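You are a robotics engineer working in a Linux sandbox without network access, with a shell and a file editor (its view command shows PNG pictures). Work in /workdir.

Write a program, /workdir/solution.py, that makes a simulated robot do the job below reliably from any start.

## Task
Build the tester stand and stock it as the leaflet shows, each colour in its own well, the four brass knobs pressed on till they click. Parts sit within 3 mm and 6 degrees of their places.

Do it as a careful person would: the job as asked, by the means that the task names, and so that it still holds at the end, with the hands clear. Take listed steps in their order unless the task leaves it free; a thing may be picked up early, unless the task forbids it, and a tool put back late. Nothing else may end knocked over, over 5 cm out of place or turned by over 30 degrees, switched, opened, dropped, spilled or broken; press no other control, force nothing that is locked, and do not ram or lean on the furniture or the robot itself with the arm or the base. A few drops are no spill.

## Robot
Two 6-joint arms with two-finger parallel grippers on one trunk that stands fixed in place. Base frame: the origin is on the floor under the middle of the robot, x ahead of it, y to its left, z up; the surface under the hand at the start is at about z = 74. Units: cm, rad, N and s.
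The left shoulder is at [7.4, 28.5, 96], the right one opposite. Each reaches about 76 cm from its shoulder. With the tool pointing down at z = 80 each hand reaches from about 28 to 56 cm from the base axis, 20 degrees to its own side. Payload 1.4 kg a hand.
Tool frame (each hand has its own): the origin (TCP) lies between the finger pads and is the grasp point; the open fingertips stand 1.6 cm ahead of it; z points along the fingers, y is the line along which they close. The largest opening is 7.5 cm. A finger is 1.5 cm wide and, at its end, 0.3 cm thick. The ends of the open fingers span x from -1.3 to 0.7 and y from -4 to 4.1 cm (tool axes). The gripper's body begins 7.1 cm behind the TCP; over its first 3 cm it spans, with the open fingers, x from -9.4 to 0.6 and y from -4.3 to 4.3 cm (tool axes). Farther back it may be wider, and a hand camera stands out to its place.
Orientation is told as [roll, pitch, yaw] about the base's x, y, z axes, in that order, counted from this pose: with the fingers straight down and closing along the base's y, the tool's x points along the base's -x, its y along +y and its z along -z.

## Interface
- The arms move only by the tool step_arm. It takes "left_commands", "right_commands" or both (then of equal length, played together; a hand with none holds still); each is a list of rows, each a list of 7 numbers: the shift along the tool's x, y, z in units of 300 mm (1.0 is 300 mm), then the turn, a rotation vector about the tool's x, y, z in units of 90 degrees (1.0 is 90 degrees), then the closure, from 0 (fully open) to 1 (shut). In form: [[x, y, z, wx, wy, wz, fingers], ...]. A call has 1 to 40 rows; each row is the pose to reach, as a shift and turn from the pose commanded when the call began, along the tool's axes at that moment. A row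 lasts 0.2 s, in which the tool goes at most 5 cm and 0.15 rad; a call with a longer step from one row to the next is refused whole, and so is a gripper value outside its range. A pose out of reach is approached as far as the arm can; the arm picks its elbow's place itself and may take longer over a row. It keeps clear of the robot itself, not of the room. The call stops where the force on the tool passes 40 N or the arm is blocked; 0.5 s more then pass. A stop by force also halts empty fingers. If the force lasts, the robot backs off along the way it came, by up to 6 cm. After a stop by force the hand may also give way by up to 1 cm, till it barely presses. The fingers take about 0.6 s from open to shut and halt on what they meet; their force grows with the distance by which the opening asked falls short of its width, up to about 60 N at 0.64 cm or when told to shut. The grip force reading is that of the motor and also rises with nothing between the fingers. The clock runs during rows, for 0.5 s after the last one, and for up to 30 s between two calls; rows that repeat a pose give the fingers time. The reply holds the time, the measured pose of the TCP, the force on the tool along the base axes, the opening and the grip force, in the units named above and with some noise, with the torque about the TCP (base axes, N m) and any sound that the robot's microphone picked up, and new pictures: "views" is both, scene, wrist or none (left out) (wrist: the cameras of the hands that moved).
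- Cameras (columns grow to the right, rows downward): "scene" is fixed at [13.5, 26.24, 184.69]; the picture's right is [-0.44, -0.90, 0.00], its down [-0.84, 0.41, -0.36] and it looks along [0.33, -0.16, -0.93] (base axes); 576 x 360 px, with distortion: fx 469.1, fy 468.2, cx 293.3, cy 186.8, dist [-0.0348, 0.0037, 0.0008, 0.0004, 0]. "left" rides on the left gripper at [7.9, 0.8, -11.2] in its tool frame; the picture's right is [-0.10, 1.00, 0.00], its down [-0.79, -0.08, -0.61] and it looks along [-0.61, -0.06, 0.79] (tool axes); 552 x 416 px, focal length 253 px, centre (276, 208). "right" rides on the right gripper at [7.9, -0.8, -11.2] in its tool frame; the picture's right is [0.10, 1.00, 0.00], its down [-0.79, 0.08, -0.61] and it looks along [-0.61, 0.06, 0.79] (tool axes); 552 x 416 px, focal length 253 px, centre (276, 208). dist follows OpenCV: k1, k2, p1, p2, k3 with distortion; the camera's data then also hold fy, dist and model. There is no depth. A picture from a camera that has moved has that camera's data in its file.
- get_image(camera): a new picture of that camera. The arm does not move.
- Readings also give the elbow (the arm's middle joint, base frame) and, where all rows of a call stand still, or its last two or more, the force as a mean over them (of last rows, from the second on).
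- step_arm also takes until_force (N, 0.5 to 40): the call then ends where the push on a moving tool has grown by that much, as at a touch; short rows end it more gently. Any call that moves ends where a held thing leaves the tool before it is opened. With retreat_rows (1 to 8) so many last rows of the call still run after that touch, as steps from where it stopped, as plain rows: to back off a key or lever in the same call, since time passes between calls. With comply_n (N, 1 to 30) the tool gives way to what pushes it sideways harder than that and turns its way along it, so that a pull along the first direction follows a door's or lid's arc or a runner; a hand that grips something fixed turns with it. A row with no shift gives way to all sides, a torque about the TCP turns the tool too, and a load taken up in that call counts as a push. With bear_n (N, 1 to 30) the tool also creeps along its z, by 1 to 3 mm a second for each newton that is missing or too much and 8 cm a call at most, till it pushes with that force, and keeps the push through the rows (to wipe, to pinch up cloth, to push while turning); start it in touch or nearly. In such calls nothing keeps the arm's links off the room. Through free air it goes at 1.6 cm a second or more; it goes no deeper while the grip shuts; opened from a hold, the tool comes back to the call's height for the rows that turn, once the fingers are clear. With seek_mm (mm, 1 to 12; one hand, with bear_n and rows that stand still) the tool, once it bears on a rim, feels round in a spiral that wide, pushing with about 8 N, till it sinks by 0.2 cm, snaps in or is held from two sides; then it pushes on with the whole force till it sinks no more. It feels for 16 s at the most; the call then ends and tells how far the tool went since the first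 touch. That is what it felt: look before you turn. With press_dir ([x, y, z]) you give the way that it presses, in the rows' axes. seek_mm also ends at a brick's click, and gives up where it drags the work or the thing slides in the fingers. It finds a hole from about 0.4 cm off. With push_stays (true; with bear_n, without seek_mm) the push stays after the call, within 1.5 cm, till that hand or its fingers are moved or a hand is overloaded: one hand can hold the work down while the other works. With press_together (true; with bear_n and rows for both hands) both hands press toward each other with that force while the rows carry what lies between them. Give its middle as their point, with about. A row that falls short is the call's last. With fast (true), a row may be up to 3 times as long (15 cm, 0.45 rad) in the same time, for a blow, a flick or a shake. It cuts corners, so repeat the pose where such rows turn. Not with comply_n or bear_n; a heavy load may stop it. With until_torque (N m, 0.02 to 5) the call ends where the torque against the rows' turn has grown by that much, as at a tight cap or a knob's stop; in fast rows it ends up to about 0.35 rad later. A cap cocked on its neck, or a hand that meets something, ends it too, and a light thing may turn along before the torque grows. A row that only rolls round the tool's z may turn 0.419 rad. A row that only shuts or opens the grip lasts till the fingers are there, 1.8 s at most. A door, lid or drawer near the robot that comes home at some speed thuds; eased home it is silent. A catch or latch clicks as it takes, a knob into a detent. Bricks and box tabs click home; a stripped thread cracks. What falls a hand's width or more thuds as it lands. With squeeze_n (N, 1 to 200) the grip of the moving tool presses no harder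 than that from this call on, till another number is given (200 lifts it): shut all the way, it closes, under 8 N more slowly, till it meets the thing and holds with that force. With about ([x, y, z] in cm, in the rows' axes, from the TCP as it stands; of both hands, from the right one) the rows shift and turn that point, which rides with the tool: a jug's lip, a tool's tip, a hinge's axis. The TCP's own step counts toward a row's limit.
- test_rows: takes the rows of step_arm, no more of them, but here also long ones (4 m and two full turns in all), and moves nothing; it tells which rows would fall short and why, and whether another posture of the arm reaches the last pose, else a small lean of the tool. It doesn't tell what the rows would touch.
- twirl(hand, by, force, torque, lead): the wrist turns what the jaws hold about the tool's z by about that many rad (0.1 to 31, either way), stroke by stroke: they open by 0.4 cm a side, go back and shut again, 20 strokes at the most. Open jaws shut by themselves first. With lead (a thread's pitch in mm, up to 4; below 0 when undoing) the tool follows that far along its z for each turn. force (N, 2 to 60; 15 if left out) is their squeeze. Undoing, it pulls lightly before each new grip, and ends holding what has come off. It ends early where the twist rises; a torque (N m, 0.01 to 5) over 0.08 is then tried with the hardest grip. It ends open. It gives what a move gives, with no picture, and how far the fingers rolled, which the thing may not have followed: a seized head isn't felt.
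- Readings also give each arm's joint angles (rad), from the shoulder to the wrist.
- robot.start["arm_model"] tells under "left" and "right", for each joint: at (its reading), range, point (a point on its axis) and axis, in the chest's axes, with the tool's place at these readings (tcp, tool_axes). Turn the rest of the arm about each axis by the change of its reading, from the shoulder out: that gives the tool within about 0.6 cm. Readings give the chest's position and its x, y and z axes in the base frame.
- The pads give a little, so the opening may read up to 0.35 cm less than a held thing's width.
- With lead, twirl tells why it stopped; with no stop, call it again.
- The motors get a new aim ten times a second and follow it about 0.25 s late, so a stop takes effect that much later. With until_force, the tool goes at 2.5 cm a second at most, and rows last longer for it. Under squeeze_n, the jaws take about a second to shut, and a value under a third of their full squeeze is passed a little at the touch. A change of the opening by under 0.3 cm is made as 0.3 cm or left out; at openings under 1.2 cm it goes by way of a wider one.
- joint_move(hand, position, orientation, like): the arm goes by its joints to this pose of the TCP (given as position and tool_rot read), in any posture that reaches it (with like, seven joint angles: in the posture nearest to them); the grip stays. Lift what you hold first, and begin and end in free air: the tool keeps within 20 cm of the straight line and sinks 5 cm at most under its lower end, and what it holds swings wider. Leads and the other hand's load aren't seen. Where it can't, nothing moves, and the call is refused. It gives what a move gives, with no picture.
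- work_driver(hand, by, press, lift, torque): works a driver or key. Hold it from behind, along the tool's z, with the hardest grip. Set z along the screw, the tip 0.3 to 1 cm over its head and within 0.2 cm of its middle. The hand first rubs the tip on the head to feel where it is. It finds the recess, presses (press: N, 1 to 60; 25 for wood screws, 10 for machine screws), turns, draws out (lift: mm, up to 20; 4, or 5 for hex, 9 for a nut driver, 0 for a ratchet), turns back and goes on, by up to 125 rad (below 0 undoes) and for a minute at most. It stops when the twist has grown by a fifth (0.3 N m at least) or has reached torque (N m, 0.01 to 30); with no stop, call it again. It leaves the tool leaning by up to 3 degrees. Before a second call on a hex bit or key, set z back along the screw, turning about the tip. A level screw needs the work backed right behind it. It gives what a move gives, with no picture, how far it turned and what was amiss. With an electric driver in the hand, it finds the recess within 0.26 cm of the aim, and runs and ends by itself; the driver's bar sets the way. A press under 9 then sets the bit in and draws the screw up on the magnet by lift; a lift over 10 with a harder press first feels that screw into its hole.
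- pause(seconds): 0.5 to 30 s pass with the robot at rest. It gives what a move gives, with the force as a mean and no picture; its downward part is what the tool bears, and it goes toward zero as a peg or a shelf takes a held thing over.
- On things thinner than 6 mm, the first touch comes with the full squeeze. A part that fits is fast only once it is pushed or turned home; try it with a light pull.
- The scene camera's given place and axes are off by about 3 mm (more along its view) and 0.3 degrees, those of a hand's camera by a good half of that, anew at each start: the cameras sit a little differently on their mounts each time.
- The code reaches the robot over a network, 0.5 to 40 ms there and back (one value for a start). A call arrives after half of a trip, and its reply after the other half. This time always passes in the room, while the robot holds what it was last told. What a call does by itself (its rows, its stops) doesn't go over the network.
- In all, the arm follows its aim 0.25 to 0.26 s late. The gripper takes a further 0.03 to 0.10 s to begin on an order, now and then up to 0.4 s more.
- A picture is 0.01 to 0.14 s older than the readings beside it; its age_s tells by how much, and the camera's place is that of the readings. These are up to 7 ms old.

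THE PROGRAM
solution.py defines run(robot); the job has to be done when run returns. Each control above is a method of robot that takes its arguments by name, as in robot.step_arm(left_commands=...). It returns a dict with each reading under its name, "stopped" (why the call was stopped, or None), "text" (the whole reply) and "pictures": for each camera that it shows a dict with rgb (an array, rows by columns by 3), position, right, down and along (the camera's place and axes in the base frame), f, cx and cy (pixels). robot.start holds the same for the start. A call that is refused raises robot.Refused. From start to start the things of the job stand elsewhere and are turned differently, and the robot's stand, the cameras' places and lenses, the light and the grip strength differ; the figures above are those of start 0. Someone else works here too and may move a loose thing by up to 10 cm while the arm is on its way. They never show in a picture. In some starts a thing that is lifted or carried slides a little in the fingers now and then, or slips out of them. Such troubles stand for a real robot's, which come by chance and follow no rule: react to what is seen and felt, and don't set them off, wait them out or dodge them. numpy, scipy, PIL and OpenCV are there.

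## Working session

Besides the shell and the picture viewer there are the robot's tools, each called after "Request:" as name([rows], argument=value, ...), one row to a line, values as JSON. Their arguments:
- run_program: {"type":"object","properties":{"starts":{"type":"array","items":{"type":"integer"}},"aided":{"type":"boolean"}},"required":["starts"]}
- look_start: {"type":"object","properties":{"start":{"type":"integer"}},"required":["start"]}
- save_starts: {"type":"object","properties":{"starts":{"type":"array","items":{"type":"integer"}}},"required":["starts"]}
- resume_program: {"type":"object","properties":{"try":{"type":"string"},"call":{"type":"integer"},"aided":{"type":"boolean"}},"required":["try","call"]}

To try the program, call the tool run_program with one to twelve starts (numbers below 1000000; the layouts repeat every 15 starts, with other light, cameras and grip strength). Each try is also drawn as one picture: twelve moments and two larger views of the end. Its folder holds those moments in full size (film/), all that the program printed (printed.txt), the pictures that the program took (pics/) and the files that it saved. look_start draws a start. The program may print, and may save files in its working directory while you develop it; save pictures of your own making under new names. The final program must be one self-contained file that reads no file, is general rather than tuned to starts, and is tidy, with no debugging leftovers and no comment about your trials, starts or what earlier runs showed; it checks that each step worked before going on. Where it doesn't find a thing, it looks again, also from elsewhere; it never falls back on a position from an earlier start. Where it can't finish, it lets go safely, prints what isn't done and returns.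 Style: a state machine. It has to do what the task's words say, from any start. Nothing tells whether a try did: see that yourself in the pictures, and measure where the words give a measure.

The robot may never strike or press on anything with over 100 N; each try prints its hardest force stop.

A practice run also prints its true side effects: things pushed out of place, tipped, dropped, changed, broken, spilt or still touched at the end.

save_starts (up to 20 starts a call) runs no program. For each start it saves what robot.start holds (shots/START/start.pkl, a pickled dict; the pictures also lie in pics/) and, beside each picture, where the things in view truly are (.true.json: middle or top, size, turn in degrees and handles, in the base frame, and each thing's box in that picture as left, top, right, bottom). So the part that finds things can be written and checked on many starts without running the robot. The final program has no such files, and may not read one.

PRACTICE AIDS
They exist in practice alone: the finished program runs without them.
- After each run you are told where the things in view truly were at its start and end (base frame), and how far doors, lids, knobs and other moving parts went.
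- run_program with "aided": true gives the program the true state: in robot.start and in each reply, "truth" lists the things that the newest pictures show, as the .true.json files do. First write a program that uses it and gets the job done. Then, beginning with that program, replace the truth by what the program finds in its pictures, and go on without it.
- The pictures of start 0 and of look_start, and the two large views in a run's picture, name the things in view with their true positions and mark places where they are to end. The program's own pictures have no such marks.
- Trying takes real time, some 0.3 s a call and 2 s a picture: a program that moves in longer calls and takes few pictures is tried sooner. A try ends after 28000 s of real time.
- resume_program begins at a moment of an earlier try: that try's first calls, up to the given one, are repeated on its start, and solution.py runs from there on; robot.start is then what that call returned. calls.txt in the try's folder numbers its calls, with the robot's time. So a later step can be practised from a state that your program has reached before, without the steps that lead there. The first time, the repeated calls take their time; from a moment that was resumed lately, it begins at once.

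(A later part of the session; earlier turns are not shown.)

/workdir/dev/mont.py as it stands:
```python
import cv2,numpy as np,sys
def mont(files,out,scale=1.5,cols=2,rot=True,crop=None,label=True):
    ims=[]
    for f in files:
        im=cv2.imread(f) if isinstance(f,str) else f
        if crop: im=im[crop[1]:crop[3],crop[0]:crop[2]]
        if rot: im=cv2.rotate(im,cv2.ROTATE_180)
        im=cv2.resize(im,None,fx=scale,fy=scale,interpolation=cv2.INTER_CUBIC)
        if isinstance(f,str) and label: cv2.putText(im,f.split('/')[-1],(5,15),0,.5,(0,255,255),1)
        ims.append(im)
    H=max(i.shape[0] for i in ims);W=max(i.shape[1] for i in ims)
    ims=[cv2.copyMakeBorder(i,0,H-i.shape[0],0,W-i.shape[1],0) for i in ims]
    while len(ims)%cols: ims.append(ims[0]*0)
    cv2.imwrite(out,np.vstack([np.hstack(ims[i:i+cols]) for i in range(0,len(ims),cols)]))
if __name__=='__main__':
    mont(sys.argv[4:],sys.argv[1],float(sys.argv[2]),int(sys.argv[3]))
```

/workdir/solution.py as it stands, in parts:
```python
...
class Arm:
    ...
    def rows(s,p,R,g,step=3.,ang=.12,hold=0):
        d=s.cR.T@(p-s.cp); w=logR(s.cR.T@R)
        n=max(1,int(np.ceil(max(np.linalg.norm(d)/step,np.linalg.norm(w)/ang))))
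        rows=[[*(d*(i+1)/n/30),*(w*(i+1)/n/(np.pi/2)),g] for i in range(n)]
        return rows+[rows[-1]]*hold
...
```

```bash
cd /workdir; mkdir -p src; cat > dev/kin.py <<'E'
import numpy as np
from scipy.spatial.transform import Rotation as Rot
np.set_printoptions(precision=3,suppress=True,linewidth=170)
R0=np.diag([-1.,1,-1])
def rv(v): return Rot.from_rotvec(v).as_matrix()
def logR(R): return Rot.from_matrix(R).as_rotvec()
def rpy(r): return Rot.from_euler('xyz',r).as_matrix()@R0
def Rx(a): c,s=np.cos(a),np.sin(a); return np.array([[1,0,0],[0,c,-s],[0,s,c]])
def Ry(a): c,s=np.cos(a),np.sin(a); return np.array([[c,0,s],[0,1,0],[-s,0,c]])
def Rz(a): c,s=np.cos(a),np.sin(a); return np.array([[c,-s,0],[s,c,0],[0,0,1]])
SH={'left':np.array([6.,30,96]),'right':np.array([6.,-30,96])}
SG={'left':-1,'right':1}
# u: unmirrored angles. u=(yaw, shoulder, elbow, wristpitch, side-bend, roll)
def q2u(q,side):
    s=SG[side]; return np.array([s*q[0],q[1],q[3],q[4],s*(q[5]-np.pi/2),s*q[6]])
def frames(u,side):
    R1=Rz(u[0]); p2=SH[side]+R1@[2,0,0]
    R2=R1@Ry(u[1]); p3=p2+R2@[0,0,26.4]
    R3=R2@Ry(u[2]-np.pi/2); p4=p3+R3@[24.5,0,6]
    R4=R3@Ry(u[3]-np.pi/2); p5=p4+R4@[0,0,-7.4]
    R5=R4@Rx(-u[4]); R6=R5@Rz(-u[5])
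    p=p5+R6@[-4.4,0,-16.63]
    return p,R6@R0,[SH[side],p2,p3,p4,p5,p5],[np.array([0,0,1.]),R1[:,1],R1[:,1],R1[:,1],-R4[:,0],-R5[:,2]]
def fk(u,side): return frames(u,side)[:2]
L3=np.hypot(24.5,6);A3=np.arctan2(6,24.5)
LO=np.array([-2.5,-1.535,.035,-1.535,-1.535,-2.059]);HI=np.array([2.5,2.059,3.054,1.535,1.535,2.059])
def ik(p,R,side):
    W=p+R@[-4.4,0,-16.63]-SH[side]
    u0=np.arctan2(W[1],W[0]); R1=Rz(u0)
    z=R1.T@R[:,2]
    u4=-np.arcsin(np.clip(z[1],-1,1))
    a=np.arctan2(-z[0],-z[2])   # Ry(a)@[0,0,-1]=[-sin a,0,-cos a]
    x=np.hypot(W[0],W[1])-2+7.4*np.sin(a); h=W[2]+7.4*np.cos(a)
    d=np.hypot(x,h); c=(d*d-26.4**2-L3**2)/(2*26.4*L3)
    slack=26.4+L3-d
    g=np.arccos(np.clip(c,-1,1))
    u2=g+A3
    u1=np.arctan2(x,h)-np.arctan2(L3*np.sin(g),26.4+L3*np.cos(g))
    u3=a-u1-u2+np.pi
    M=(R1@Ry(a)@Rx(-u4)).T@R@R0
    u5=-np.arctan2(M[1,0],M[0,0])
    return np.array([u0,u1,u2,u3,u4,u5]),slack
def pose(yaw=0,pitch=0,roll=0): return rpy(np.radians([roll,-pitch,yaw]))
def ok(p,R,side,m=0.05,sl=1.0):
    u,s=ik(np.array(p,float),R,side); return s>sl and (u>LO+m).all() and (u<HI-m).all()
E
cat > tmp/k.py <<'E'
import sys;sys.path.insert(0,'dev')
from kin import *
import pickle
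LOG=pickle.load(open('runs/003_start0/log.pkl','rb'))
for tag,side,r,last,cp,cR in LOG[::3]:
    u=q2u(last[side+'_joint angles'],side);p,R=fk(u,side)
    P=np.array(last[side+'_position']);RR=rpy(last[side+'_tool_rot'])
    pic=r['pictures'][side]; C=np.array([pic['right'],pic['down'],pic['along']]).T
    print(p-P,logR(R@RR.T),ik(P,RR,side)[0]-u,RR.T@(pic['position']-P),(RR.T@C).ravel())
print(LOG[0][2]['text'],LOG[0][2]['taken'])
E
python3 tmp/k.py; grep -n "go " runs/003_start0/printed.txt | sed -n 12,14p
```

```text
[ 0.024  0.008 -0.037] [-0.001  0.    -0.001] [-0.001  0.    -0.002  0.003 -0.002 -0.001] [  7.966   0.802 -11.334] [-0.098 -0.786 -0.611  0.995 -0.076 -0.063  0.003 -0.614  0.789]
[-0.013 -0.016 -0.015] [-0.    -0.    -0.001] [ 0.    -0.    -0.001  0.001 -0.    -0.   ] [  7.851   0.711 -11.313] [-0.094 -0.783 -0.615  0.996 -0.073 -0.059  0.002 -0.617  0.787]
[ 0.005 -0.026 -0.034] [ 0.     0.001 -0.   ] [ 0.    -0.001  0.002 -0.002 -0.     0.   ] [  7.934   0.731 -11.362] [-0.096 -0.786 -0.61   0.995 -0.075 -0.059  0.001 -0.613  0.79 ]
[-0.011  0.022 -0.035] [0.    0.001 0.   ] [-0.     0.    -0.001 -0.001 -0.     0.001] [  7.878   0.71  -11.354] [-0.094 -0.785 -0.612  0.996 -0.074 -0.059  0.001 -0.615  0.789]
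[0.052 0.079 0.036] [ 0.001 -0.001  0.001] [-0.001 -0.003  0.007 -0.004  0.001 -0.001] [  8.128   0.851 -11.469] [-0.1   -0.792 -0.603  0.995 -0.083 -0.056 -0.005 -0.605  0.796]
[-0.029 -0.004  0.044] [ 0.    -0.    -0.001] [-0.     0.001  0.    -0.001 -0.001 -0.001] [  7.937   0.729 -11.38 ] [-0.096 -0.785 -0.612  0.995 -0.077 -0.058 -0.001 -0.615  0.789]
[0.005 0.024 0.041] [ 0.    -0.001  0.   ] [-0.     0.001  0.     0.     0.    -0.   ] [  7.865  -0.763 -11.215] [ 0.096 -0.786 -0.61   0.995  0.077  0.058  0.001 -0.613  0.79 ]
taken 
45:left go [ 45.   0. 105.] err [ 0.65 -0.18  1.49] rot [-2.7 -5.6 -0.2] F [-5.9, 5.0, -1.2] None
46:left go [52.  1. 92.] err [-6.19 -0.41 10.84] rot [ -0.3 -27.8   0.4] F [-3.2, 2.6, -3.1] None
48:left go [52. 10. 84.] err [-3.4  -0.21 10.  ] rot [  1.9 -23.6   0.8] F [8.8, -4.9, 1.1] None
```

```bash
cd /workdir; cat > dev/arm1.py <<'E'
import pickle,time
LOG=[]
def slim(r): return {k:v for k,v in r.items() if k not in('truth','text')}
class Arm:
    def __init__(s,robot,side):
        s.r=robot; s.side=side; s.take(robot.start); s.cu=s.u.copy(); s.g=0.
    def take(s,r):
        s.last=r; s.p=np.array(r[s.side+'_position'],float); s.R=rpy(r[s.side+'_tool_rot']); s.u=ik(s.p,s.R,s.side)[0]
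        s.F=np.array(r[s.side+'_contact_force']); s.T=np.array(r[s.side+'_wrist_torque'])
    def log(s,tag,r): LOG.append(dict(tag=tag,side=s.side,r=slim(r),cu=s.cu.copy(),u=s.u.copy(),truth=r.get('truth') if r.get('pictures') else None))
    def path(s,us,g=None,tag='',**kw):
        g=s.g if g is None else g
        p0,R0_=fk(s.cu,s.side); rows=[]
        for u in us:
            p,R=fk(u,s.side); rows.append([float(x) for x in [*(R0_.T@(p-p0)/30),*(logR(R0_.T@R)/(np.pi/2)),g]])
        r=s.r.step_arm(**{s.side+'_commands':rows},**kw); s.cu=np.array(us[-1]); s.g=g; s.take(r); s.log(tag,r)
        ex=[k+str(r[k]) for k in r if 'reach' in k or 'sound' in k]
        if ex or r['stopped']: print('!!',tag,ex,r['stopped'])
        return r
    def gou(s,u,g=None,hold=0,step=3.,**kw):
        (p0,Ra),(p1,Rb)=fk(s.cu,s.side),fk(u,s.side)
        n=max(1,int(np.ceil(max(np.linalg.norm(p1-p0)/step,np.abs(u-s.cu).max()/.09,np.linalg.norm(logR(Ra.T@Rb))/.1))))
        return s.path([s.cu+(u-s.cu)*(i+1)/n for i in range(n)]+[u]*hold,g,**kw)
    def go(s,p,R,**kw):
        p=np.array(p,float); assert ok(p,R,s.side,.02,.3),(p,ik(p,R,s.side))
        return s.gou(ik(p,R,s.side)[0],**kw)
    def pause(s,t,tag=''):
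        r=s.r.pause(seconds=t); s.take(r); s.log(tag,r); return r
    def look(s,tag=''):
        return s.path([s.cu]*2,tag=tag,views='wrist')
def save(): pickle.dump(LOG,open('log.pkl','wb'))
E
cat dev/kin.py dev/arm1.py > solution.py; cat >> solution.py <<'E'
def run(robot):
    L=Arm(robot,'left'); R=Arm(robot,'right')
    t=time.time()
    r=robot.joint_move(hand='left',position=[50,15,95],orientation=[0,-.5,0]); L.take(r); L.cu=ik(np.array([50,15,95.]),rpy([0,-.5,0]),'left')[0]; L.log('jm',r); print(r['text'])
    for i in range(6): L.pause(.5,'p')
    u0=L.cu.copy()
    for j in range(6):
        for a in [.01,.02,.03,.04,.06,.08,.07,.06,.05,.04,.03,.02,.01,0,-.01,-.02,-.04,-.08,-.04,0]:
            u=u0.copy();u[j]+=a
            L.gou(u,tag=f'j{j}',hold=1)
    for i in range(3): L.pause(2,'p')
    u=u0.copy();u[1]-=.1;u[2]+=.1; L.gou(u,tag='big')
    for i in range(4): L.pause(.5,'p')
    L.pause(10,'p')
    print(time.time()-t)
    save()
E
```

```text
(no output)
```

Request:
run_program(starts=[0])

```text
start 0: the program ran to its end; ended at 143 s after 136 calls; force stops 0; side effects: none; picture: runs/004_start0/film.png
truly, at the start (base frame, cm): tester stand base middle [49.2, 1.0, 75.2], turned -96.0 degrees; stepped side panel middle [67.6, 29.9, 80.2], turned -75.0 degrees; stepped side panel middle [69.1, 24.6, 80.2], turned -75.0 degrees; plain shelf middle [32.0, 34.4, 74.7], turned -88.0 degrees; slotted shelf middle [52.0, 38.5, 74.7], turned -90.0 degrees; name board middle [63.4, 39.4, 80.6], turned -75.0 degrees; pink tester middle [46.4, -25.6, 78.1], turned 110.0 degrees; purple tester middle [37.1, -19.7, 78.1], turned -57.0 degrees; red tester middle [45.3, -32.1, 78.1], turned 172.0 degrees; green tester middle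 [37.8, -32.4, 78.1], turned 36.0 degrees; orange tester middle [48.3, -19.7, 78.1], turned 53.0 degrees; blue tester middle [36.7, -25.5, 78.1], turned -30.0 degrees; blotter holder middle [58.7, -21.5, 78.8], turned -91.0 degrees; blotter holder middle [58.6, -26.0, 78.8], turned -91.0 degrees; blotter holder middle [58.6, -30.5, 78.8], turned -91.0 degrees; blotter holder middle [58.5, -35.0, 78.8], turned -91.0 degrees
truly, at the end (base frame, cm): tester stand base middle [49.2, 1.0, 75.2], turned -96.0 degrees; stepped side panel middle [67.6, 29.9, 80.2], turned -75.0 degrees; stepped side panel middle [69.1, 24.6, 80.2], turned -75.0 degrees; plain shelf middle [32.0, 34.4, 74.7], turned -88.0 degrees; slotted shelf middle [52.0, 38.5, 74.7], turned -90.0 degrees; name board middle [63.4, 39.4, 80.6], turned -75.0 degrees; pink tester middle [46.4, -25.6, 78.1], turned 110.0 degrees; purple tester middle [37.1, -19.7, 78.1], turned -57.0 degrees; red tester middle [45.3, -32.1, 78.1], turned 172.0 degrees; green tester middle [37.8, -32.4, 78.1], turned 36.0 degrees; orange tester middle [48.3, -19.7, 78.1], turned 53.0 degrees; blue tester middle [36.7, -25.5, 78.1], turned -30.0 degrees; blotter holder middle [58.7, -21.5, 78.8], turned -91.0 degrees; blotter holder middle [58.6, -26.0, 78.8], turned -91.0 degrees; blotter holder middle [58.6, -30.5, 78.8], turned -91.0 degrees; blotter holder middle [58.5, -35.0, 78.8], turned -91.0 degrees
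time_s: 1.0
left_position: [48.99, 15.72, 94.77]
left_tool_rot: [-0.019, -0.457, 0.063]
left_contact_force: [-3.9, 3.4, -1.1]
left_wrist_torque: [-0.06, 0.1, 0.03]
left_width: 7.49
left_gripper_force: 0.1
left_joint angles: [0.344, 0.461, 0.0, 1.401, 0.848, 1.728, 0.367]
left_elbow: [18.89, 25.41, 119.61]
right_position: [34.55, -27.79, 96.09]
right_tool_rot: [0.012, 0.0, 0.003]
right_contact_force: [0.5, 0.4, 0.4]
right_wrist_torque: [-0.01, -0.02, -0.02]
right_width: 7.49
right_gripper_force: 0.1
right_joint angles: [0.061, 0.222, 0.0, 1.655, 1.264, 1.559, 0.058]
right_elbow: [13.81, -29.51, 121.8]
chest position: [-0.02, -0.01, 96.0]
chest axes: [[1.0, 0.0, 0.0], [0.0, 1.0, 0.0], [0.0, 0.0, 1.0]]
111.22734212875366
```

```bash
cd /workdir; cat > tmp/k.py <<'E'
import sys;sys.path.insert(0,'dev')
from kin import *
import pickle
np.set_printoptions(precision=1,suppress=True,linewidth=170)
LOG=pickle.load(open('runs/004_start0/log.pkl','rb'))
u0=LOG[0]['cu']; print(u0*1000)
for l in LOG:
    r=l['r'];u=l['u'];p,R,pts,ax=frames(u,'left');F=np.array(r['left_contact_force']);T=np.array(r['left_wrist_torque'])
    tau=np.array([a@(np.cross((p-c)/100,F)+T) for a,c in zip(ax,pts)])
    if l['tag'][0]=='j':
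        j=int(l['tag'][1]); print(l['tag'],'%.0f %.1f %.2f'%(1000*(l['cu']-u0)[j],1000*(u-u0)[j],tau[j]),end=' | ')
        if abs(l['cu']-u0).max()<1e-6: print()
    else: print(l['tag'],r['time_s'],(u-l['cu'])*1000,(tau*100).round(0))
E
python3 tmp/k.py
```

```text
[-359.7  474.  1384.4  810.5 -169.6 -318.8]Traceback (most recent call last):
  File "/workdir/tmp/k.py", line 11, in <module>
    j=int(l['tag'][1]); print(l['tag'],'%.0f %.1f %.2f'%(1000*(l['cu']-u0)[j],1000*(u-u0)[j],tau[j]),end=' | ')
ValueError: invalid literal for int() with base 10: 'm'
```

```bash
cd /workdir; sed -i "s/if l\['tag'\]\[0\]=='j':/if l['tag'][0]=='j' and l['tag']!='jm':/" tmp/k.py; python3 tmp/k.py
```

```text
[-359.7  474.  1384.4  810.5 -169.6 -318.8]
jm 1.0 [ 15.8 -12.1  15.3  38.4  11.8 -49.1] [ 93.  61. 162. 128. -26.  11.]
p 2.1 [  5.2 -12.8  11.5  10.2   8.1 -11. ] [ 53. 107. 207. 142. -11.   4.]
p 3.1 [  5.1 -12.2  10.3  10.9   8.1 -11.1] [ 71.  99. 225. 168. -17.   9.]
p 4.2 [  5.1 -12.2  10.3  10.9   8.1 -11.1] [ 36.  79. 196. 149.  -2.   4.]
p 5.2 [  5.  -11.7   9.2  11.5   8.  -11.3] [ -1.  62. 181. 145.   9.   0.]
p 6.2 [  4.8 -11.2   8.4  11.8   7.9 -11.4] [ 67.  63. 180. 144. -15.   8.]
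p 7.3 [  4.7 -13.2  11.5   8.4   8.2 -11.1] [ 42.  93. 210. 155.  -5.   6.]
j0 10 7.5 -0.21 | j0 20 14.2 -0.20 | j0 30 23.0 -0.33 | j0 40 32.6 -0.13 | j0 60 54.9 -0.18 | j0 80 73.8 0.07 | j0 70 69.9 -0.06 | j0 60 66.8 0.50 | j0 50 53.3 0.38 | j0 40 44.7 0.21 | j0 30 35.8 0.67 | j0 20 23.7 0.59 | j0 10 17.1 0.89 | j0 0 6.6 0.66 | 
j0 -10 -3.1 0.51 | j0 -20 -13.7 0.56 | j0 -40 -36.8 0.49 | j0 -80 -76.7 0.25 | j0 -40 -43.1 -0.15 | j0 0 -1.6 -0.03 | 
j1 10 -10.0 0.17 | j1 20 1.2 0.19 | j1 30 11.6 -0.21 | j1 40 22.1 0.29 | j1 60 42.0 1.17 | j1 80 62.9 0.47 | j1 70 63.2 0.97 | j1 60 61.8 0.74 | j1 50 62.5 1.00 | j1 40 60.8 1.25 | j1 30 60.8 0.39 | j1 20 47.7 0.49 | j1 10 40.7 0.70 | j1 0 29.0 0.53 | 
j1 -10 19.3 0.60 | j1 -20 2.9 -0.00 | j1 -40 -11.4 0.53 | j1 -80 -62.5 -0.19 | j1 -40 -62.1 -0.58 | j1 0 -14.0 -0.13 | 
j2 10 0.2 0.10 | j2 20 1.5 -1.14 | j2 30 9.6 -1.10 | j2 40 29.6 -0.05 | j2 60 47.5 -0.82 | j2 80 69.6 -0.03 | j2 70 69.1 1.49 | j2 60 70.7 2.19 | j2 50 56.7 2.44 | j2 40 50.0 2.22 | j2 30 40.6 2.03 | j2 20 26.9 0.99 | j2 10 27.0 2.29 | j2 0 13.3 2.26 | 
j2 -10 7.2 2.52 | j2 -20 -13.0 1.64 | j2 -40 -33.3 1.69 | j2 -80 -75.5 0.97 | j2 -40 -65.1 -0.98 | j2 0 -17.6 -1.37 | 
j3 10 7.0 -0.33 | j3 20 14.0 0.02 | j3 30 18.6 -0.23 | j3 40 35.6 0.02 | j3 60 51.0 -0.17 | j3 80 72.1 -0.03 | j3 70 71.7 0.03 | j3 60 71.1 0.27 | j3 50 71.2 0.05 | j3 40 59.0 -0.10 | j3 30 47.0 -0.21 | j3 20 36.9 0.11 | j3 10 30.4 0.21 | j3 0 15.7 0.03 | 
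j3 -10 6.9 -0.10 | j3 -20 1.9 0.32 | j3 -40 -27.0 -0.16 | j3 -80 -52.0 0.74 | j3 -40 -52.5 -0.09 | j3 0 -7.8 0.19 | 
j4 10 8.2 -0.09 | j4 20 8.3 -0.06 | j4 30 16.6 -0.10 | j4 40 28.7 -0.02 | j4 60 50.0 0.06 | j4 80 69.4 -0.23 | j4 70 69.1 0.10 | j4 60 67.3 0.06 | j4 50 56.5 -0.00 | j4 40 46.0 0.05 | j4 30 44.5 0.04 | j4 20 35.3 -0.07 | j4 10 24.2 -0.04 | j4 0 12.8 0.12 | 
j4 -10 2.4 0.13 | j4 -20 -8.6 0.07 | j4 -40 -26.7 0.08 | j4 -80 -67.3 0.04 | j4 -40 -49.9 0.04 | j4 0 -11.1 0.02 | 
j5 10 -0.6 -0.04 | j5 20 6.2 -0.08 | j5 30 11.5 -0.05 | j5 40 29.3 -0.02 | j5 60 43.9 -0.05 | j5 80 64.0 -0.02 | j5 70 66.0 -0.05 | j5 60 66.0 -0.08 | j5 50 63.8 0.07 | j5 40 55.0 0.08 | j5 30 44.4 0.04 | j5 20 33.6 0.06 | j5 10 22.4 0.16 | j5 0 11.8 0.08 | 
j5 -10 0.3 0.08 | j5 -20 -11.3 0.10 | j5 -40 -29.9 0.07 | j5 -80 -70.2 0.10 | j5 -40 -52.6 0.00 | j5 0 -13.9 -0.11 | 
p 122.5 [ -0.4  -6.1 -10.9  -1.3  -3.4 -12. ] [ 18. -50. -79. -50.  -7.  -5.]
p 125.0 [ -0.4  -6.4  -9.5  -2.2  -3.4 -12. ] [-23. -20. -30. -20.  11.  -7.]
p 127.5 [ -0.3  -7.9  -7.   -3.3  -3.3 -11.9] [ -9. -57. -69. -38.   1. -11.]
big 128.5 [ -0.6  18.7 -18.1   0.1  -5.1 -12.9] [  19.  -96. -236. -173.   -8.  -17.]
p 129.5 [ -0.8  16.6 -15.7  -0.3  -5.2 -13.1] [ -57.  -29. -171. -148.   23.  -24.]
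p 130.6 [ -0.8  16.6 -15.7  -0.3  -5.2 -13.1] [  -4.  -51. -189. -154.    3.  -18.]
p 131.6 [  0.2  15.5 -13.6  -1.7  -3.8 -10.4] [ -32.  -82. -221. -165.    7.  -18.]
p 132.6 [  0.2  15.1 -12.7  -2.2  -3.8 -10.4] [ -49.  -93. -218. -155.   18.  -16.]
p 143.2 [ -0.6  15.1 -13.    0.8  -5.4 -11.6] [ -24. -104. -208. -144.    5.  -16.]
```

```bash
cd /workdir; cat > tmp/k.py <<'E'
import sys;sys.path.insert(0,'dev')
from kin import *
import pickle
np.set_printoptions(precision=0,suppress=True,linewidth=170)
LOG=pickle.load(open('runs/004_start0/log.pkl','rb'))
u0=LOG[0]['cu']; print(u0*1000)
for k,l in enumerate(LOG):
    r=l['r'];u=q2u(r['left_joint angles'],'left')
    if k<10 or k>126 or 27<=k<=67: print(l['tag'],r['time_s'],(l['cu']-u0)*1000,(u-u0)*1000,r['left_position'],r['left_tool_rot'])
E
python3 tmp/k.py
```

```text
[-360.  474. 1384.  810. -170. -319.]
jm 1.0 [0. 0. 0. 0. 0. 0.] [ 16. -13.  17.  38.  12. -48.] [48.99, 15.72, 94.77] [-0.019, -0.457, 0.063]
p 2.1 [0. 0. 0. 0. 0. 0.] [  6. -13.  12.  10.   9. -11.] [49.56, 15.23, 95.11] [-0.01, -0.489, 0.016]
p 3.1 [0. 0. 0. 0. 0. 0.] [  6. -11.  11.  10.   9. -11.] [49.57, 15.22, 95.12] [-0.01, -0.489, 0.016]
p 4.2 [0. 0. 0. 0. 0. 0.] [  6. -11.  11.  10.   9. -11.] [49.57, 15.22, 95.12] [-0.01, -0.489, 0.016]
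p 5.2 [0. 0. 0. 0. 0. 0.] [  6. -11.  11.  10.   9. -11.] [49.58, 15.21, 95.13] [-0.01, -0.489, 0.016]
p 6.2 [0. 0. 0. 0. 0. 0.] [  6. -11.  11.  10.   9. -11.] [49.59, 15.2, 95.13] [-0.01, -0.489, 0.016]
p 7.3 [0. 0. 0. 0. 0. 0.] [  6. -11.  11.  10.   9. -11.] [49.59, 15.19, 95.14] [-0.011, -0.491, 0.016]
j0 8.2 [10.  0.  0.  0.  0.  0.] [  7. -11.  11.   9.   5.  -9.] [49.68, 15.33, 95.15] [-0.009, -0.492, 0.018]
j0 9.1 [20.  0.  0.  0.  0.  0.] [ 14. -11.  11.   9.   7.  -6.] [49.78, 15.6, 95.16] [-0.009, -0.492, 0.019]
j0 10.1 [30.  0.  0.  0.  0.  0.] [ 23. -11.  11.   9.   7.  -6.] [49.93, 16.02, 95.15] [-0.007, -0.492, 0.03]
j1 27.0 [ 0. 10.  0.  0.  0.  0.] [ -1. -10.   4.   7.   5.  -6.] [49.69, 14.85, 95.26] [-0.009, -0.497, 0.005]
j1 27.9 [ 0. 20.  0.  0.  0.  0.] [-1.  1.  4.  7.  5. -6.] [49.71, 14.89, 94.8] [-0.005, -0.487, 0.004]
j1 28.8 [ 0. 30.  0.  0.  0.  0.] [-3. 11.  4.  7.  5. -6.] [49.69, 14.85, 94.33] [0.0, -0.478, 0.0]
j1 29.8 [ 0. 40.  0.  0.  0.  0.] [-1. 23.  4.  7.  5. -6.] [49.68, 14.9, 93.84] [0.004, -0.468, 0.0]
j1 30.7 [ 0. 60.  0.  0.  0.  0.] [-1. 43.  4.  7.  5. -6.] [49.62, 14.92, 92.92] [0.012, -0.449, -0.004]
j1 31.6 [ 0. 80.  0.  0.  0.  0.] [-1. 64.  5.  7.  5. -6.] [49.56, 14.96, 92.05] [0.019, -0.429, -0.007]
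j1 32.6 [ 0. 70.  0.  0.  0.  0.] [-1. 64.  4.  7.  7. -6.] [49.57, 14.96, 92.07] [0.019, -0.429, -0.007]
j1 33.5 [ 0. 60.  0.  0.  0.  0.] [-0. 62.  4.  7.  7. -6.] [49.59, 14.97, 92.1] [0.019, -0.431, -0.007]
j1 34.5 [ 0. 50.  0.  0.  0.  0.] [-0. 62.  2.  7.  7. -6.] [49.61, 14.98, 92.14] [0.019, -0.431, -0.005]
j1 35.4 [ 0. 40.  0.  0.  0.  0.] [-1. 62.  2.  9.  7. -6.] [49.62, 14.95, 92.18] [0.018, -0.433, -0.007]
j1 36.3 [ 0. 30.  0.  0.  0.  0.] [-0. 60.  2.  9.  7. -6.] [49.64, 14.98, 92.22] [0.017, -0.433, -0.005]
j1 37.3 [ 0. 20.  0.  0.  0.  0.] [-1. 48.  2.  9.  7. -6.] [49.67, 14.94, 92.82] [0.012, -0.445, -0.003]
j1 38.2 [ 0. 10.  0.  0.  0.  0.] [-1. 41. -0.  9.  5. -6.] [49.73, 14.91, 93.13] [0.01, -0.454, -0.002]
j1 39.1 [0. 0. 0. 0. 0. 0.] [-0. 29. -0.  9.  5. -6.] [49.76, 14.94, 93.68] [0.005, -0.464, 0.0]
j1 40.1 [  0. -10.   0.   0.   0.   0.] [-0. 18. -0.  9.  5. -6.] [49.81, 14.91, 94.15] [0.002, -0.475, 0.002]
j1 41.0 [  0. -20.   0.   0.   0.   0.] [-1.  4. -0.  9.  5. -6.] [49.79, 14.86, 94.79] [-0.005, -0.489, 0.003]
j1 42.0 [  0. -40.   0.   0.   0.   0.] [ -0. -11.  -2.   9.   5.  -6.] [49.84, 14.9, 95.52] [-0.012, -0.503, 0.009]
j1 42.9 [  0. -80.   0.   0.   0.   0.] [ -3. -62.  -2.   9.   5.  -6.] [49.8, 14.83, 97.78] [-0.032, -0.552, 0.018]
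j1 43.8 [  0. -40.   0.   0.   0.   0.] [ -1. -60.  -2.   9.   5.  -6.] [49.77, 14.85, 97.67] [-0.031, -0.55, 0.016]
j1 44.8 [0. 0. 0. 0. 0. 0.] [ -1. -15.  -0.   7.   5.  -6.] [49.81, 14.86, 95.59] [-0.012, -0.505, 0.007]
j2 45.7 [ 0.  0. 10.  0.  0.  0.] [ -1. -15.  -0.   7.   5.  -6.] [49.8, 14.85, 95.57] [-0.012, -0.505, 0.007]
j2 46.7 [ 0.  0. 20.  0.  0.  0.] [ -1. -15.   2.   7.   5.  -6.] [49.78, 14.85, 95.55] [-0.011, -0.505, 0.007]
j2 47.6 [ 0.  0. 30.  0.  0.  0.] [ -1. -13.  11.   7.   5.  -6.] [49.56, 14.94, 95.24] [-0.007, -0.495, 0.005]
j2 48.5 [ 0.  0. 40.  0.  0.  0.] [ -1. -13.  30.   7.   5.  -6.] [49.13, 15.08, 94.62] [0.0, -0.478, 0.0]
j2 49.5 [ 0.  0. 60.  0.  0.  0.] [ -0. -15.  49.   7.   7.  -6.] [48.7, 15.33, 94.02] [0.007, -0.459, -0.002]
j2 50.4 [ 0.  0. 80.  0.  0.  0.] [ -1. -13.  72.   7.   5.  -6.] [48.13, 15.47, 93.33] [0.016, -0.438, -0.007]
j2 51.4 [ 0.  0. 70.  0.  0.  0.] [ -3. -13.  70.   7.   5.  -6.] [48.14, 15.46, 93.32] [0.016, -0.438, -0.007]
j2 52.3 [ 0.  0. 60.  0.  0.  0.] [ -3. -13.  70.   7.   5.  -6.] [48.15, 15.45, 93.34] [0.016, -0.44, -0.007]
j2 53.2 [ 0.  0. 50.  0.  0.  0.] [ -1. -13.  56.   9.   5.  -6.] [48.48, 15.32, 93.73] [0.011, -0.452, -0.003]
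j2 54.2 [ 0.  0. 40.  0.  0.  0.] [ -3. -13.  51.   7.   5.  -6.] [48.63, 15.28, 93.91] [0.009, -0.457, -0.003]
j2 55.1 [ 0.  0. 30.  0.  0.  0.] [ -1. -13.  42.   7.   5.  -6.] [48.83, 15.22, 94.19] [0.005, -0.464, -0.002]
j2 56.0 [ 0.  0. 20.  0.  0.  0.] [ -1. -13.  28.   7.   5.  -6.] [49.18, 15.11, 94.63] [0.0, -0.478, 0.002]
j2 57.0 [ 0.  0. 10.  0.  0.  0.] [ -1. -13.  26.   7.   5.  -6.] [49.2, 15.09, 94.67] [0.0, -0.48, 0.002]
j2 57.9 [0. 0. 0. 0. 0. 0.] [ -1. -11.  12.   7.   5.  -6.] [49.51, 14.96, 95.08] [-0.005, -0.492, 0.003]
j2 58.9 [  0.   0. -10.   0.   0.   0.] [ -1. -11.   9.   7.   5.  -6.] [49.62, 14.95, 95.22] [-0.007, -0.495, 0.005]
j2 59.8 [  0.   0. -20.   0.   0.   0.] [ -1. -11. -10.   7.   5.  -6.] [50.07, 14.76, 95.85] [-0.016, -0.513, 0.009]
j2 60.7 [  0.   0. -40.   0.   0.   0.] [ -1. -11. -33.   7.   5.  -6.] [50.57, 14.59, 96.61] [-0.024, -0.536, 0.012]
j2 61.7 [  0.   0. -80.   0.   0.   0.] [ -1. -11. -77.   7.   5.  -6.] [51.49, 14.29, 98.05] [-0.044, -0.576, 0.024]
j2 62.6 [  0.   0. -40.   0.   0.   0.] [ -0. -11. -63.   7.   5.  -6.] [51.2, 14.4, 97.61] [-0.037, -0.562, 0.021]
j2 63.5 [0. 0. 0. 0. 0. 0.] [ -1. -11. -19.   7.   5.  -6.] [50.25, 14.71, 96.09] [-0.019, -0.522, 0.011]
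j3 64.5 [ 0.  0.  0. 10.  0.  0.] [ -0. -11. -17.   7.   5.  -6.] [50.23, 14.75, 96.06] [-0.017, -0.52, 0.01]
p 122.5 [0. 0. 0. 0. 0. 0.] [ -1.  -6. -10.  -2.  -5. -13.] [50.29, 14.88, 95.64] [-0.011, -0.518, 0.017]
p 125.0 [0. 0. 0. 0. 0. 0.] [ -1.  -6.  -9.  -2.  -5. -13.] [50.28, 14.88, 95.62] [-0.011, -0.518, 0.017]
p 127.5 [0. 0. 0. 0. 0. 0.] [ -1.  -6.  -9.  -2.  -5. -13.] [50.25, 14.9, 95.61] [-0.011, -0.518, 0.017]
big 128.5 [   0. -100.  100.    0.    0.    0.] [ -0. -81.  82.  -0.  -5. -13.] [48.18, 15.69, 95.89] [-0.002, -0.501, 0.014]
p 129.5 [   0. -100.  100.    0.    0.    0.] [ -0. -83.  84.  -0.  -5. -13.] [48.13, 15.7, 95.9] [-0.002, -0.501, 0.014]
p 130.6 [   0. -100.  100.    0.    0.    0.] [ -0. -83.  86.  -0.  -5. -11.] [48.13, 15.7, 95.9] [-0.002, -0.501, 0.014]
p 131.6 [   0. -100.  100.    0.    0.    0.] [ -0. -83.  86.  -0.  -5. -11.] [48.12, 15.74, 95.89] [-0.002, -0.501, 0.012]
p 132.6 [   0. -100.  100.    0.    0.    0.] [ -0. -83.  86.  -0.  -5. -11.] [48.11, 15.74, 95.88] [-0.002, -0.501, 0.012]
p 143.2 [   0. -100.  100.    0.    0.    0.] [ -0. -85.  87.  -0.  -5. -11.] [48.05, 15.75, 95.87] [0.0, -0.499, 0.012]
```

```bash
cd /workdir; cat dev/kin.py dev/arm1.py > solution.py; cat >> solution.py <<'E'
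def tour(A,tag,lst):
    for p,a in lst:
        if not ok(p,pose(*a),A.side,.03,.5): print('skip',tag,p,a,ik(np.array(p,float),pose(*a),A.side)); continue
        if tag=='-' : A.go(p,pose(*a)); continue
        A.go(p,pose(*a),hold=2); A.look(tag)
def run(robot):
    L=Arm(robot,'left'); R=Arm(robot,'right')
    t=time.time()
    tour(L,'base',[([42,1,96],(0,0)),([46,1,90],(0,0)),([46,1,84],(0,0)),([46,9,82],(0,0)),([52,13,82],(0,10)),([56,12,82],(0,20)),([50,4,82],(-20,15)),([44,-3,82],(-20,0)),([53,-8,86],(-40,30)),([44,8,82],(-60,0)),([40,8,88],(0,0))])
    tour(L,'plain',[([37,34,90],(0,0)),([37,34,81],(0,0)),([37,44,80],(0,0)),([37,25,80],(0,0)),([34,34,82],(60,0))])
    tour(L,'slot',[([50,38,92],(0,0)),([52,38,84],(0,8)),([52,48,81],(0,5)),([52,28,81],(0,5)),([48,32,84],(70,10)),([50,30,94],(0,15))])
    tour(L,'rack',[([58,30,94],(10,25)),([63,26,93],(10,32)),([66,26,92],(15,38)),([60,36,94],(15,30)),([60,20,93],(40,30)),([58,17,88],(60,30)),([58,17,82],(65,35)),([58,17,93],(40,30)),([56,34,95],(-30,25)),([45,30,96],(0,10))])
    tour(R,'bottles',[([38,-28,95],(0,5)),([42,-26,90],(0,5)),([46,-26,90],(0,10)),([40,-40,88],(0,5)),([44,-45,82],(0,5)),([40,-45,80],(60,15)),([40,-45,90],(0,10))])
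    tour(R,'tray',[([52,-28,91],(0,15)),([57,-28,89],(0,20)),([60,-25,89],(0,27)),([58,-36,89],(40,25)),([56,-42,84],(70,25)),([56,-42,79],(75,30)),([52,-42,90],(40,25)),([38,-28,96],(0,10))])
    # gripper seen from the other hand
    R.go([42,-18,96],pose(0,10),hold=2)
    tour(L,'grip',[([40,10,100],(-90,45)),([42,2,98],(-90,55))])
    R.go([42,-18,96],pose(0,10),g=1.,hold=4); L.look('grip'); R.look('shut')
    L.go([40,20,100],pose(-40,30),g=1.,hold=3); L.look('shut')
    L.go([52,10,92],pose(-10,25),hold=3,g=0.)
    u0=L.cu.copy()
    for j in (1,2,0):
        for a in list(np.arange(1,26)*.002):
            u=u0.copy();u[j]+=a
            L.gou(u,tag=f'j{j}')
        u0=u
    print(time.time()-t)
    save()
E
```

```text
(no output)
```

Request:
run_program(starts=[0], aided=true)

```text
start 0: the program ran to its end; ended at 195 s after 160 calls; force stops 0; side effects: none; picture: runs/005_start0/film.png
truly, at the start (base frame, cm): tester stand base middle [49.2, 1.0, 75.2], turned -96.0 degrees; stepped side panel middle [67.6, 29.9, 80.2], turned -75.0 degrees; stepped side panel middle [69.1, 24.6, 80.2], turned -75.0 degrees; plain shelf middle [32.0, 34.4, 74.7], turned -88.0 degrees; slotted shelf middle [52.0, 38.5, 74.7], turned -90.0 degrees; name board middle [63.4, 39.4, 80.6], turned -75.0 degrees; pink tester middle [46.4, -25.6, 78.1], turned 110.0 degrees; purple tester middle [37.1, -19.7, 78.1], turned -57.0 degrees; red tester middle [45.3, -32.1, 78.1], turned 172.0 degrees; green tester middle [37.8, -32.4, 78.1], turned 36.0 degrees; orange tester middle [48.3, -19.7, 78.1], turned 53.0 degrees; blue tester middle [36.7, -25.5, 78.1], turned -30.0 degrees; blotter holder middle [58.7, -21.5, 78.8], turned -91.0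 degrees; blotter holder middle [58.6, -26.0, 78.8], turned -91.0 degrees; blotter holder middle [58.6, -30.5, 78.8], turned -91.0 degrees; blotter holder middle [58.5, -35.0, 78.8], turned -91.0 degrees
truly, at the end (base frame, cm): tester stand base middle [49.2, 1.0, 75.2], turned -96.0 degrees; stepped side panel middle [71.5, 20.8, 80.2], turned -58.0 degrees; stepped side panel middle [74.4, 16.1, 80.2], turned -58.0 degrees; plain shelf middle [32.0, 34.4, 74.7], turned -88.0 degrees; slotted shelf middle [52.0, 38.5, 74.7], turned -90.0 degrees; name board middle [64.7, 28.6, 80.6], turned -58.0 degrees; pink tester middle [46.4, -25.6, 78.1], turned 110.0 degrees; purple tester middle [37.1, -19.7, 78.1], turned -57.0 degrees; red tester middle [45.3, -32.1, 78.1], turned 172.0 degrees; green tester middle [37.8, -32.4, 78.1], turned 36.0 degrees; orange tester middle [48.3, -19.7, 78.1], turned 53.0 degrees; blue tester middle [36.7, -25.5, 78.1], turned -30.0 degrees; blotter holder middle [58.7, -21.5, 78.8], turned -91.0 degrees; blotter holder middle [58.6, -26.0, 78.8], turned -91.0 degrees; blotter holder middle [58.6, -30.5, 78.8], turned -91.0 degrees; blotter holder middle [58.5, -35.0, 78.8], turned -91.0 degrees
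skip base [42, 1, 96] (0, 0) (array([-0.623,  1.104,  0.24 ,  1.797, -0.   , -0.623]), np.float64(-1.8145419896684913))
skip base [46, 1, 90] (0, 0) (array([-0.579,  1.231,  0.24 ,  1.67 , -0.   , -0.579]), np.float64(-2.4991422136928847))
skip base [46, 1, 84] (0, 0) (array([-0.579,  1.339,  0.24 ,  1.562, -0.   , -0.579]), np.float64(-0.8064731170056874))
skip base [44, -3, 82] (-20, 0) (array([-0.686,  1.382,  0.24 ,  1.52 , -0.   , -0.337]), np.float64(-1.7864506972355585))
skip base [53, -8, 86] (-40, 30) (array([-0.678,  1.317,  0.24 ,  1.061,  0.01 ,  0.017]), np.float64(-0.2704227572054876))
skip slot [50, 38, 92] (0, 0) (array([ 0.164,  1.035,  0.514,  1.593, -0.   ,  0.164]), np.float64(0.4817039105822616))
skip rack [60, 20, 93] (40, 30) (array([-0.25 ,  1.164,  0.24 ,  1.413, -0.418, -0.878]), np.float64(-0.43760068335989644))
skip rack [58, 17, 88] (60, 30) (array([-0.327,  1.26 ,  0.24 ,  1.529, -0.513, -1.345]), np.float64(-0.5868327215524403))
skip rack [58, 17, 82] (65, 35) (array([-0.356,  1.269,  0.474,  1.342, -0.609, -1.472]), np.float64(0.3529148450346824))
skip rack [58, 17, 93] (40, 30) (array([-0.316,  1.043,  0.471,  1.332, -0.439, -0.948]), np.float64(0.3417971969744755))
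212.73019313812256
```

View /workdir/runs/005_start0/film.png

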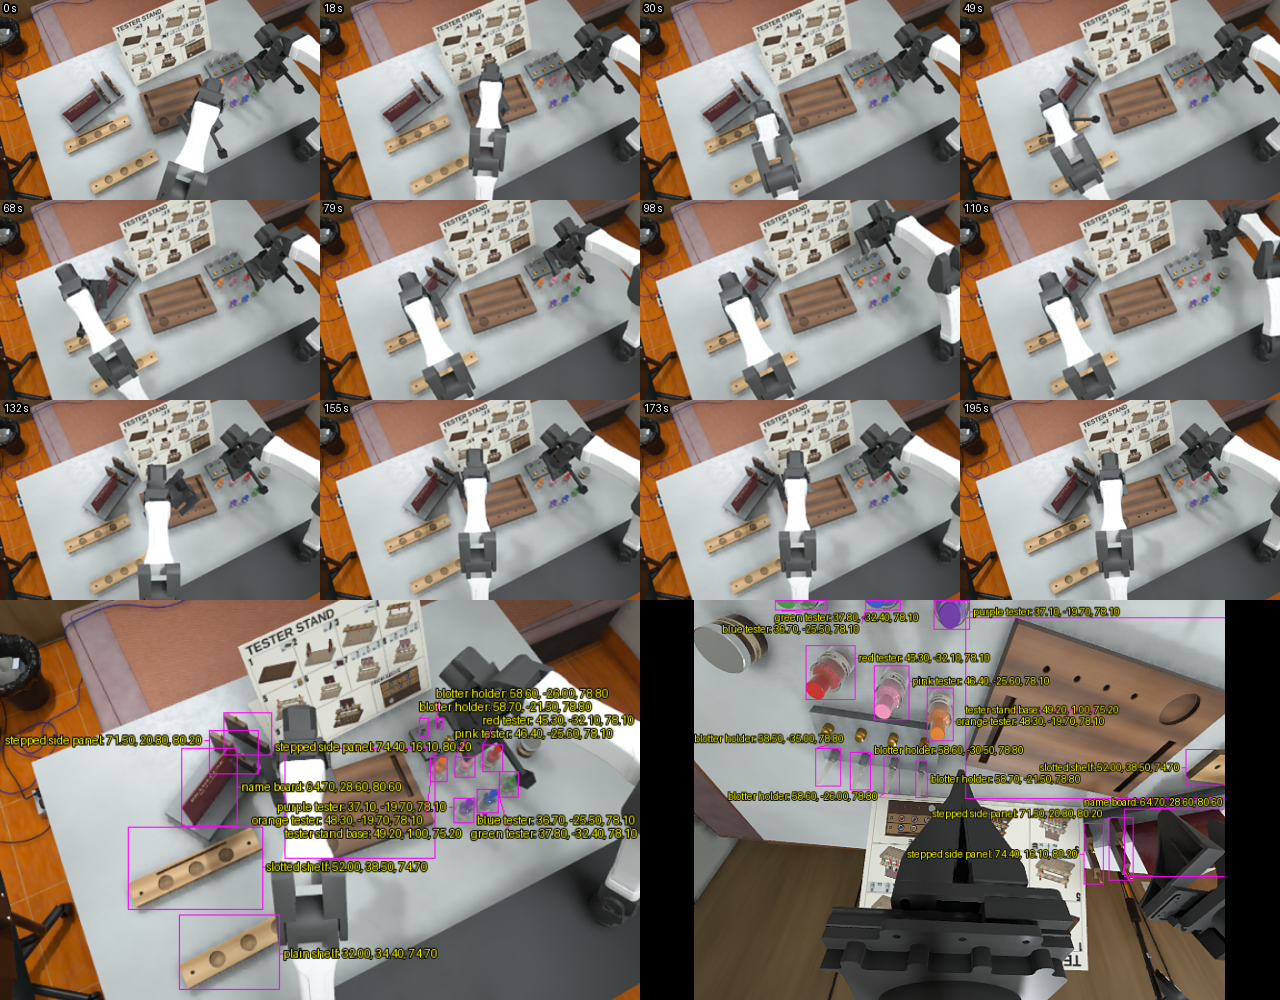

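```bash
cd /workdir; cat > tmp/k.py <<'E'
import sys;sys.path.insert(0,'dev')
from kin import *
import pickle
np.set_printoptions(precision=1,suppress=True,linewidth=170)
LOG=pickle.load(open('runs/005_start0/log.pkl','rb'))
n=0
for k,l in enumerate(LOG):
    r=l['r']
    if r['pictures']:
        p,R=fk(l['cu'],l['side'])
        print(k,l['tag'],r['time_s'],p,[t['centre'] for t in l['truth'] if 'name board' in t['name']],end='; ')
print()
for j in (1,2,0):
    L=[l for l in LOG if l['tag']==f'j{j}']
    P=np.array([l['r']['left_position'] for l in L])
    print(j,np.linalg.norm(np.diff(P,axis=0),axis=1)*10)
    print(np.array([1000*(q2u(l['r']['left_joint angles'],'left')-l['cu'])[j] for l in L]).round(0))
E
python3 tmp/k.py
```

```text
1 base 3.7 [46.  9. 82.] [[63.4, 39.4, 80.6]]; 3 base 6.2 [52. 13. 82.] [[63.4, 39.4, 80.6]]; 5 base 8.5 [56. 12. 82.] [[63.4, 39.4, 80.6]]; 7 base 11.2 [50.  4. 82.] [[63.4, 39.4, 80.6]]; 9 base 14.6 [44.  8. 82.] [[63.4, 39.4, 80.6]]; 11 base 18.9 [40.  8. 88.] [[63.4, 39.4, 80.6]]; 13 plain 22.6 [37. 34. 90.] [[63.4, 39.4, 80.6]]; 15 plain 25.3 [37. 34. 81.] [[63.4, 39.4, 80.6]]; 17 plain 28.0 [37. 44. 80.] [[63.4, 39.4, 80.6]]; 19 plain 31.3 [37. 25. 80.] [[63.4, 39.4, 80.6]]; 21 plain 35.4 [34. 34. 82.] [[63.4, 39.4, 80.6]]; 23 slot 39.6 [52. 38. 84.] [[63.4, 39.4, 80.6]]; 25 slot 42.5 [52. 48. 81.] [[63.4, 39.4, 80.6]]; 27 slot 45.8 [52. 28. 81.] [[64.8, 28.0, 81.3]]; 29 slot 50.3 [48. 32. 84.] [[64.7, 28.6, 80.6]]; 31 slot 54.8 [50. 30. 94.] [[64.7, 28.6, 80.6]]; 33 rack 57.5 [58. 30. 94.] [[64.7, 28.6, 80.6]]; 35 rack 60.0 [63. 26. 93.] [[64.7, 28.6, 80.6]]; 37 rack 62.2 [66. 26. 92.] [[64.7, 28.6, 80.6]]; 39 rack 64.9 [60. 36. 94.] [[64.7, 28.6, 80.6]]; 41 rack 68.6 [56. 34. 95.] [[64.7, 28.6, 80.6]]; 43 rack 71.9 [45. 30. 96.]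 [[64.7, 28.6, 80.6]]; 45 bottles 74.2 [ 38. -28.  95.] [[64.7, 28.6, 80.6]]; 47 bottles 76.7 [ 42. -26.  90.] [[64.7, 28.6, 80.6]]; 49 bottles 79.0 [ 46. -26.  90.] [[64.7, 28.6, 80.6]]; 51 bottles 82.0 [ 40. -40.  88.] [[64.7, 28.6, 80.6]]; 53 bottles 84.7 [ 44. -45.  82.] [[64.7, 28.6, 80.6]]; 55 bottles 89.2 [ 40. -45.  80.] [[64.7, 28.6, 80.6]]; 57 bottles 93.5 [ 40. -45.  90.] [[64.7, 28.6, 80.6]]; 59 tray 96.8 [ 52. -28.  91.] [[64.7, 28.6, 80.6]]; 61 tray 99.1 [ 57. -28.  89.] [[64.7, 28.6, 80.6]]; 63 tray 101.4 [ 60. -25.  89.] [[64.7, 28.6, 80.6]]; 65 tray 105.3 [ 58. -36.  89.] [[64.7, 28.6, 80.6]]; 67 tray 108.8 [ 56. -42.  84.] [[64.7, 28.6, 80.6]]; 69 tray 111.1 [ 56. -42.  79.] [[64.7, 28.6, 80.6]]; 71 tray 114.6 [ 52. -42.  90.] [[64.7, 28.6, 80.6]]; 73 tray 118.9 [ 38. -28.  96.] [[64.7, 28.6, 80.6]]; 76 grip 125.9 [ 40.  10. 100.] [[64.7, 28.6, 80.6]]; 78 grip 128.8 [42.  2. 98.] [[64.7, 28.6, 80.6]]; 80 grip 131.6 [42.  2. 98.] [[64.7, 28.6, 80.6]]; 81 shut 132.6 [ 42. -18.  96.] [[64.7, 28.6, 80.6]]; 83 shut 136.7 [ 40.  20. 100.] [[64.7, 28.6, 80.6]]; 
1 [2.3 0.  1.1 1.  3.1 0.  2.  0.1 0.1 0.2 0.1 5.3 0.1 0.2 0.  0.2 3.6 0.1 0.  0.1 0.1 0.1 4.3 0.1]
[-29. -29. -31. -30. -30. -25. -27. -24. -26. -28. -30. -32. -21. -23. -25. -27. -28. -17. -19. -21. -23. -25. -27. -21. -23.]
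2 [0.1 0.2 0.7 0.1 0.1 1.3 0.2 0.2 4.3 0.  0.1 1.9 0.1 0.4 0.2 0.1 0.3 0.2 0.2 0.3 3.3 3.5 1.1 1.1]
[  4.   2.   0.  -2.  -4.  -6.  -4.  -6.  -7.   2.  -2.  -2.   1.  -1.  -3.  -5.  -7.  -9. -11. -13. -13.  -6.   0.   0.   2.]
0 [0.9 0.3 0.4 0.3 0.9 0.2 0.2 1.5 0.4 1.8 0.5 0.5 2.1 0.6 1.5 0.4 0.8 1.4 0.3 0.3 1.5 1.4 0.2 1.6]
[ -1.  -3.  -5.  -7.  -7.  -8. -10. -10. -10. -10.  -9. -11. -11. -10. -10.  -8. -10. -11.  -9. -11. -11. -12. -10. -12. -11.]
```

```bash
cd /workdir; cat > dev/lm.py <<'E'
import sys,pickle,cv2
sys.path.insert(0,'/workdir/dev')
from mont import mont
# lm.py run out scale cols idx... [crop x0,y0,x1,y1]
LOG=pickle.load(open(f'/workdir/runs/{sys.argv[1]}/log.pkl','rb'))
ims=[]
for a in sys.argv[5:]:
    k,*c=a.split(':'); l=LOG[int(k)]; im=cv2.cvtColor(list(l['r']['pictures'].values())[0]['rgb'],cv2.COLOR_RGB2BGR)
    if c: x0,y0,x1,y1=map(int,c[0].split(',')); im=im[y0:y1,x0:x1]
    ims.append(im.copy())
mont(ims,sys.argv[2],float(sys.argv[3]),int(sys.argv[4]))
E
python3 dev/lm.py 005_start0 tmp/a.png 1.5 2 1 5 15 23 76 78
```

```text
(no output)
```

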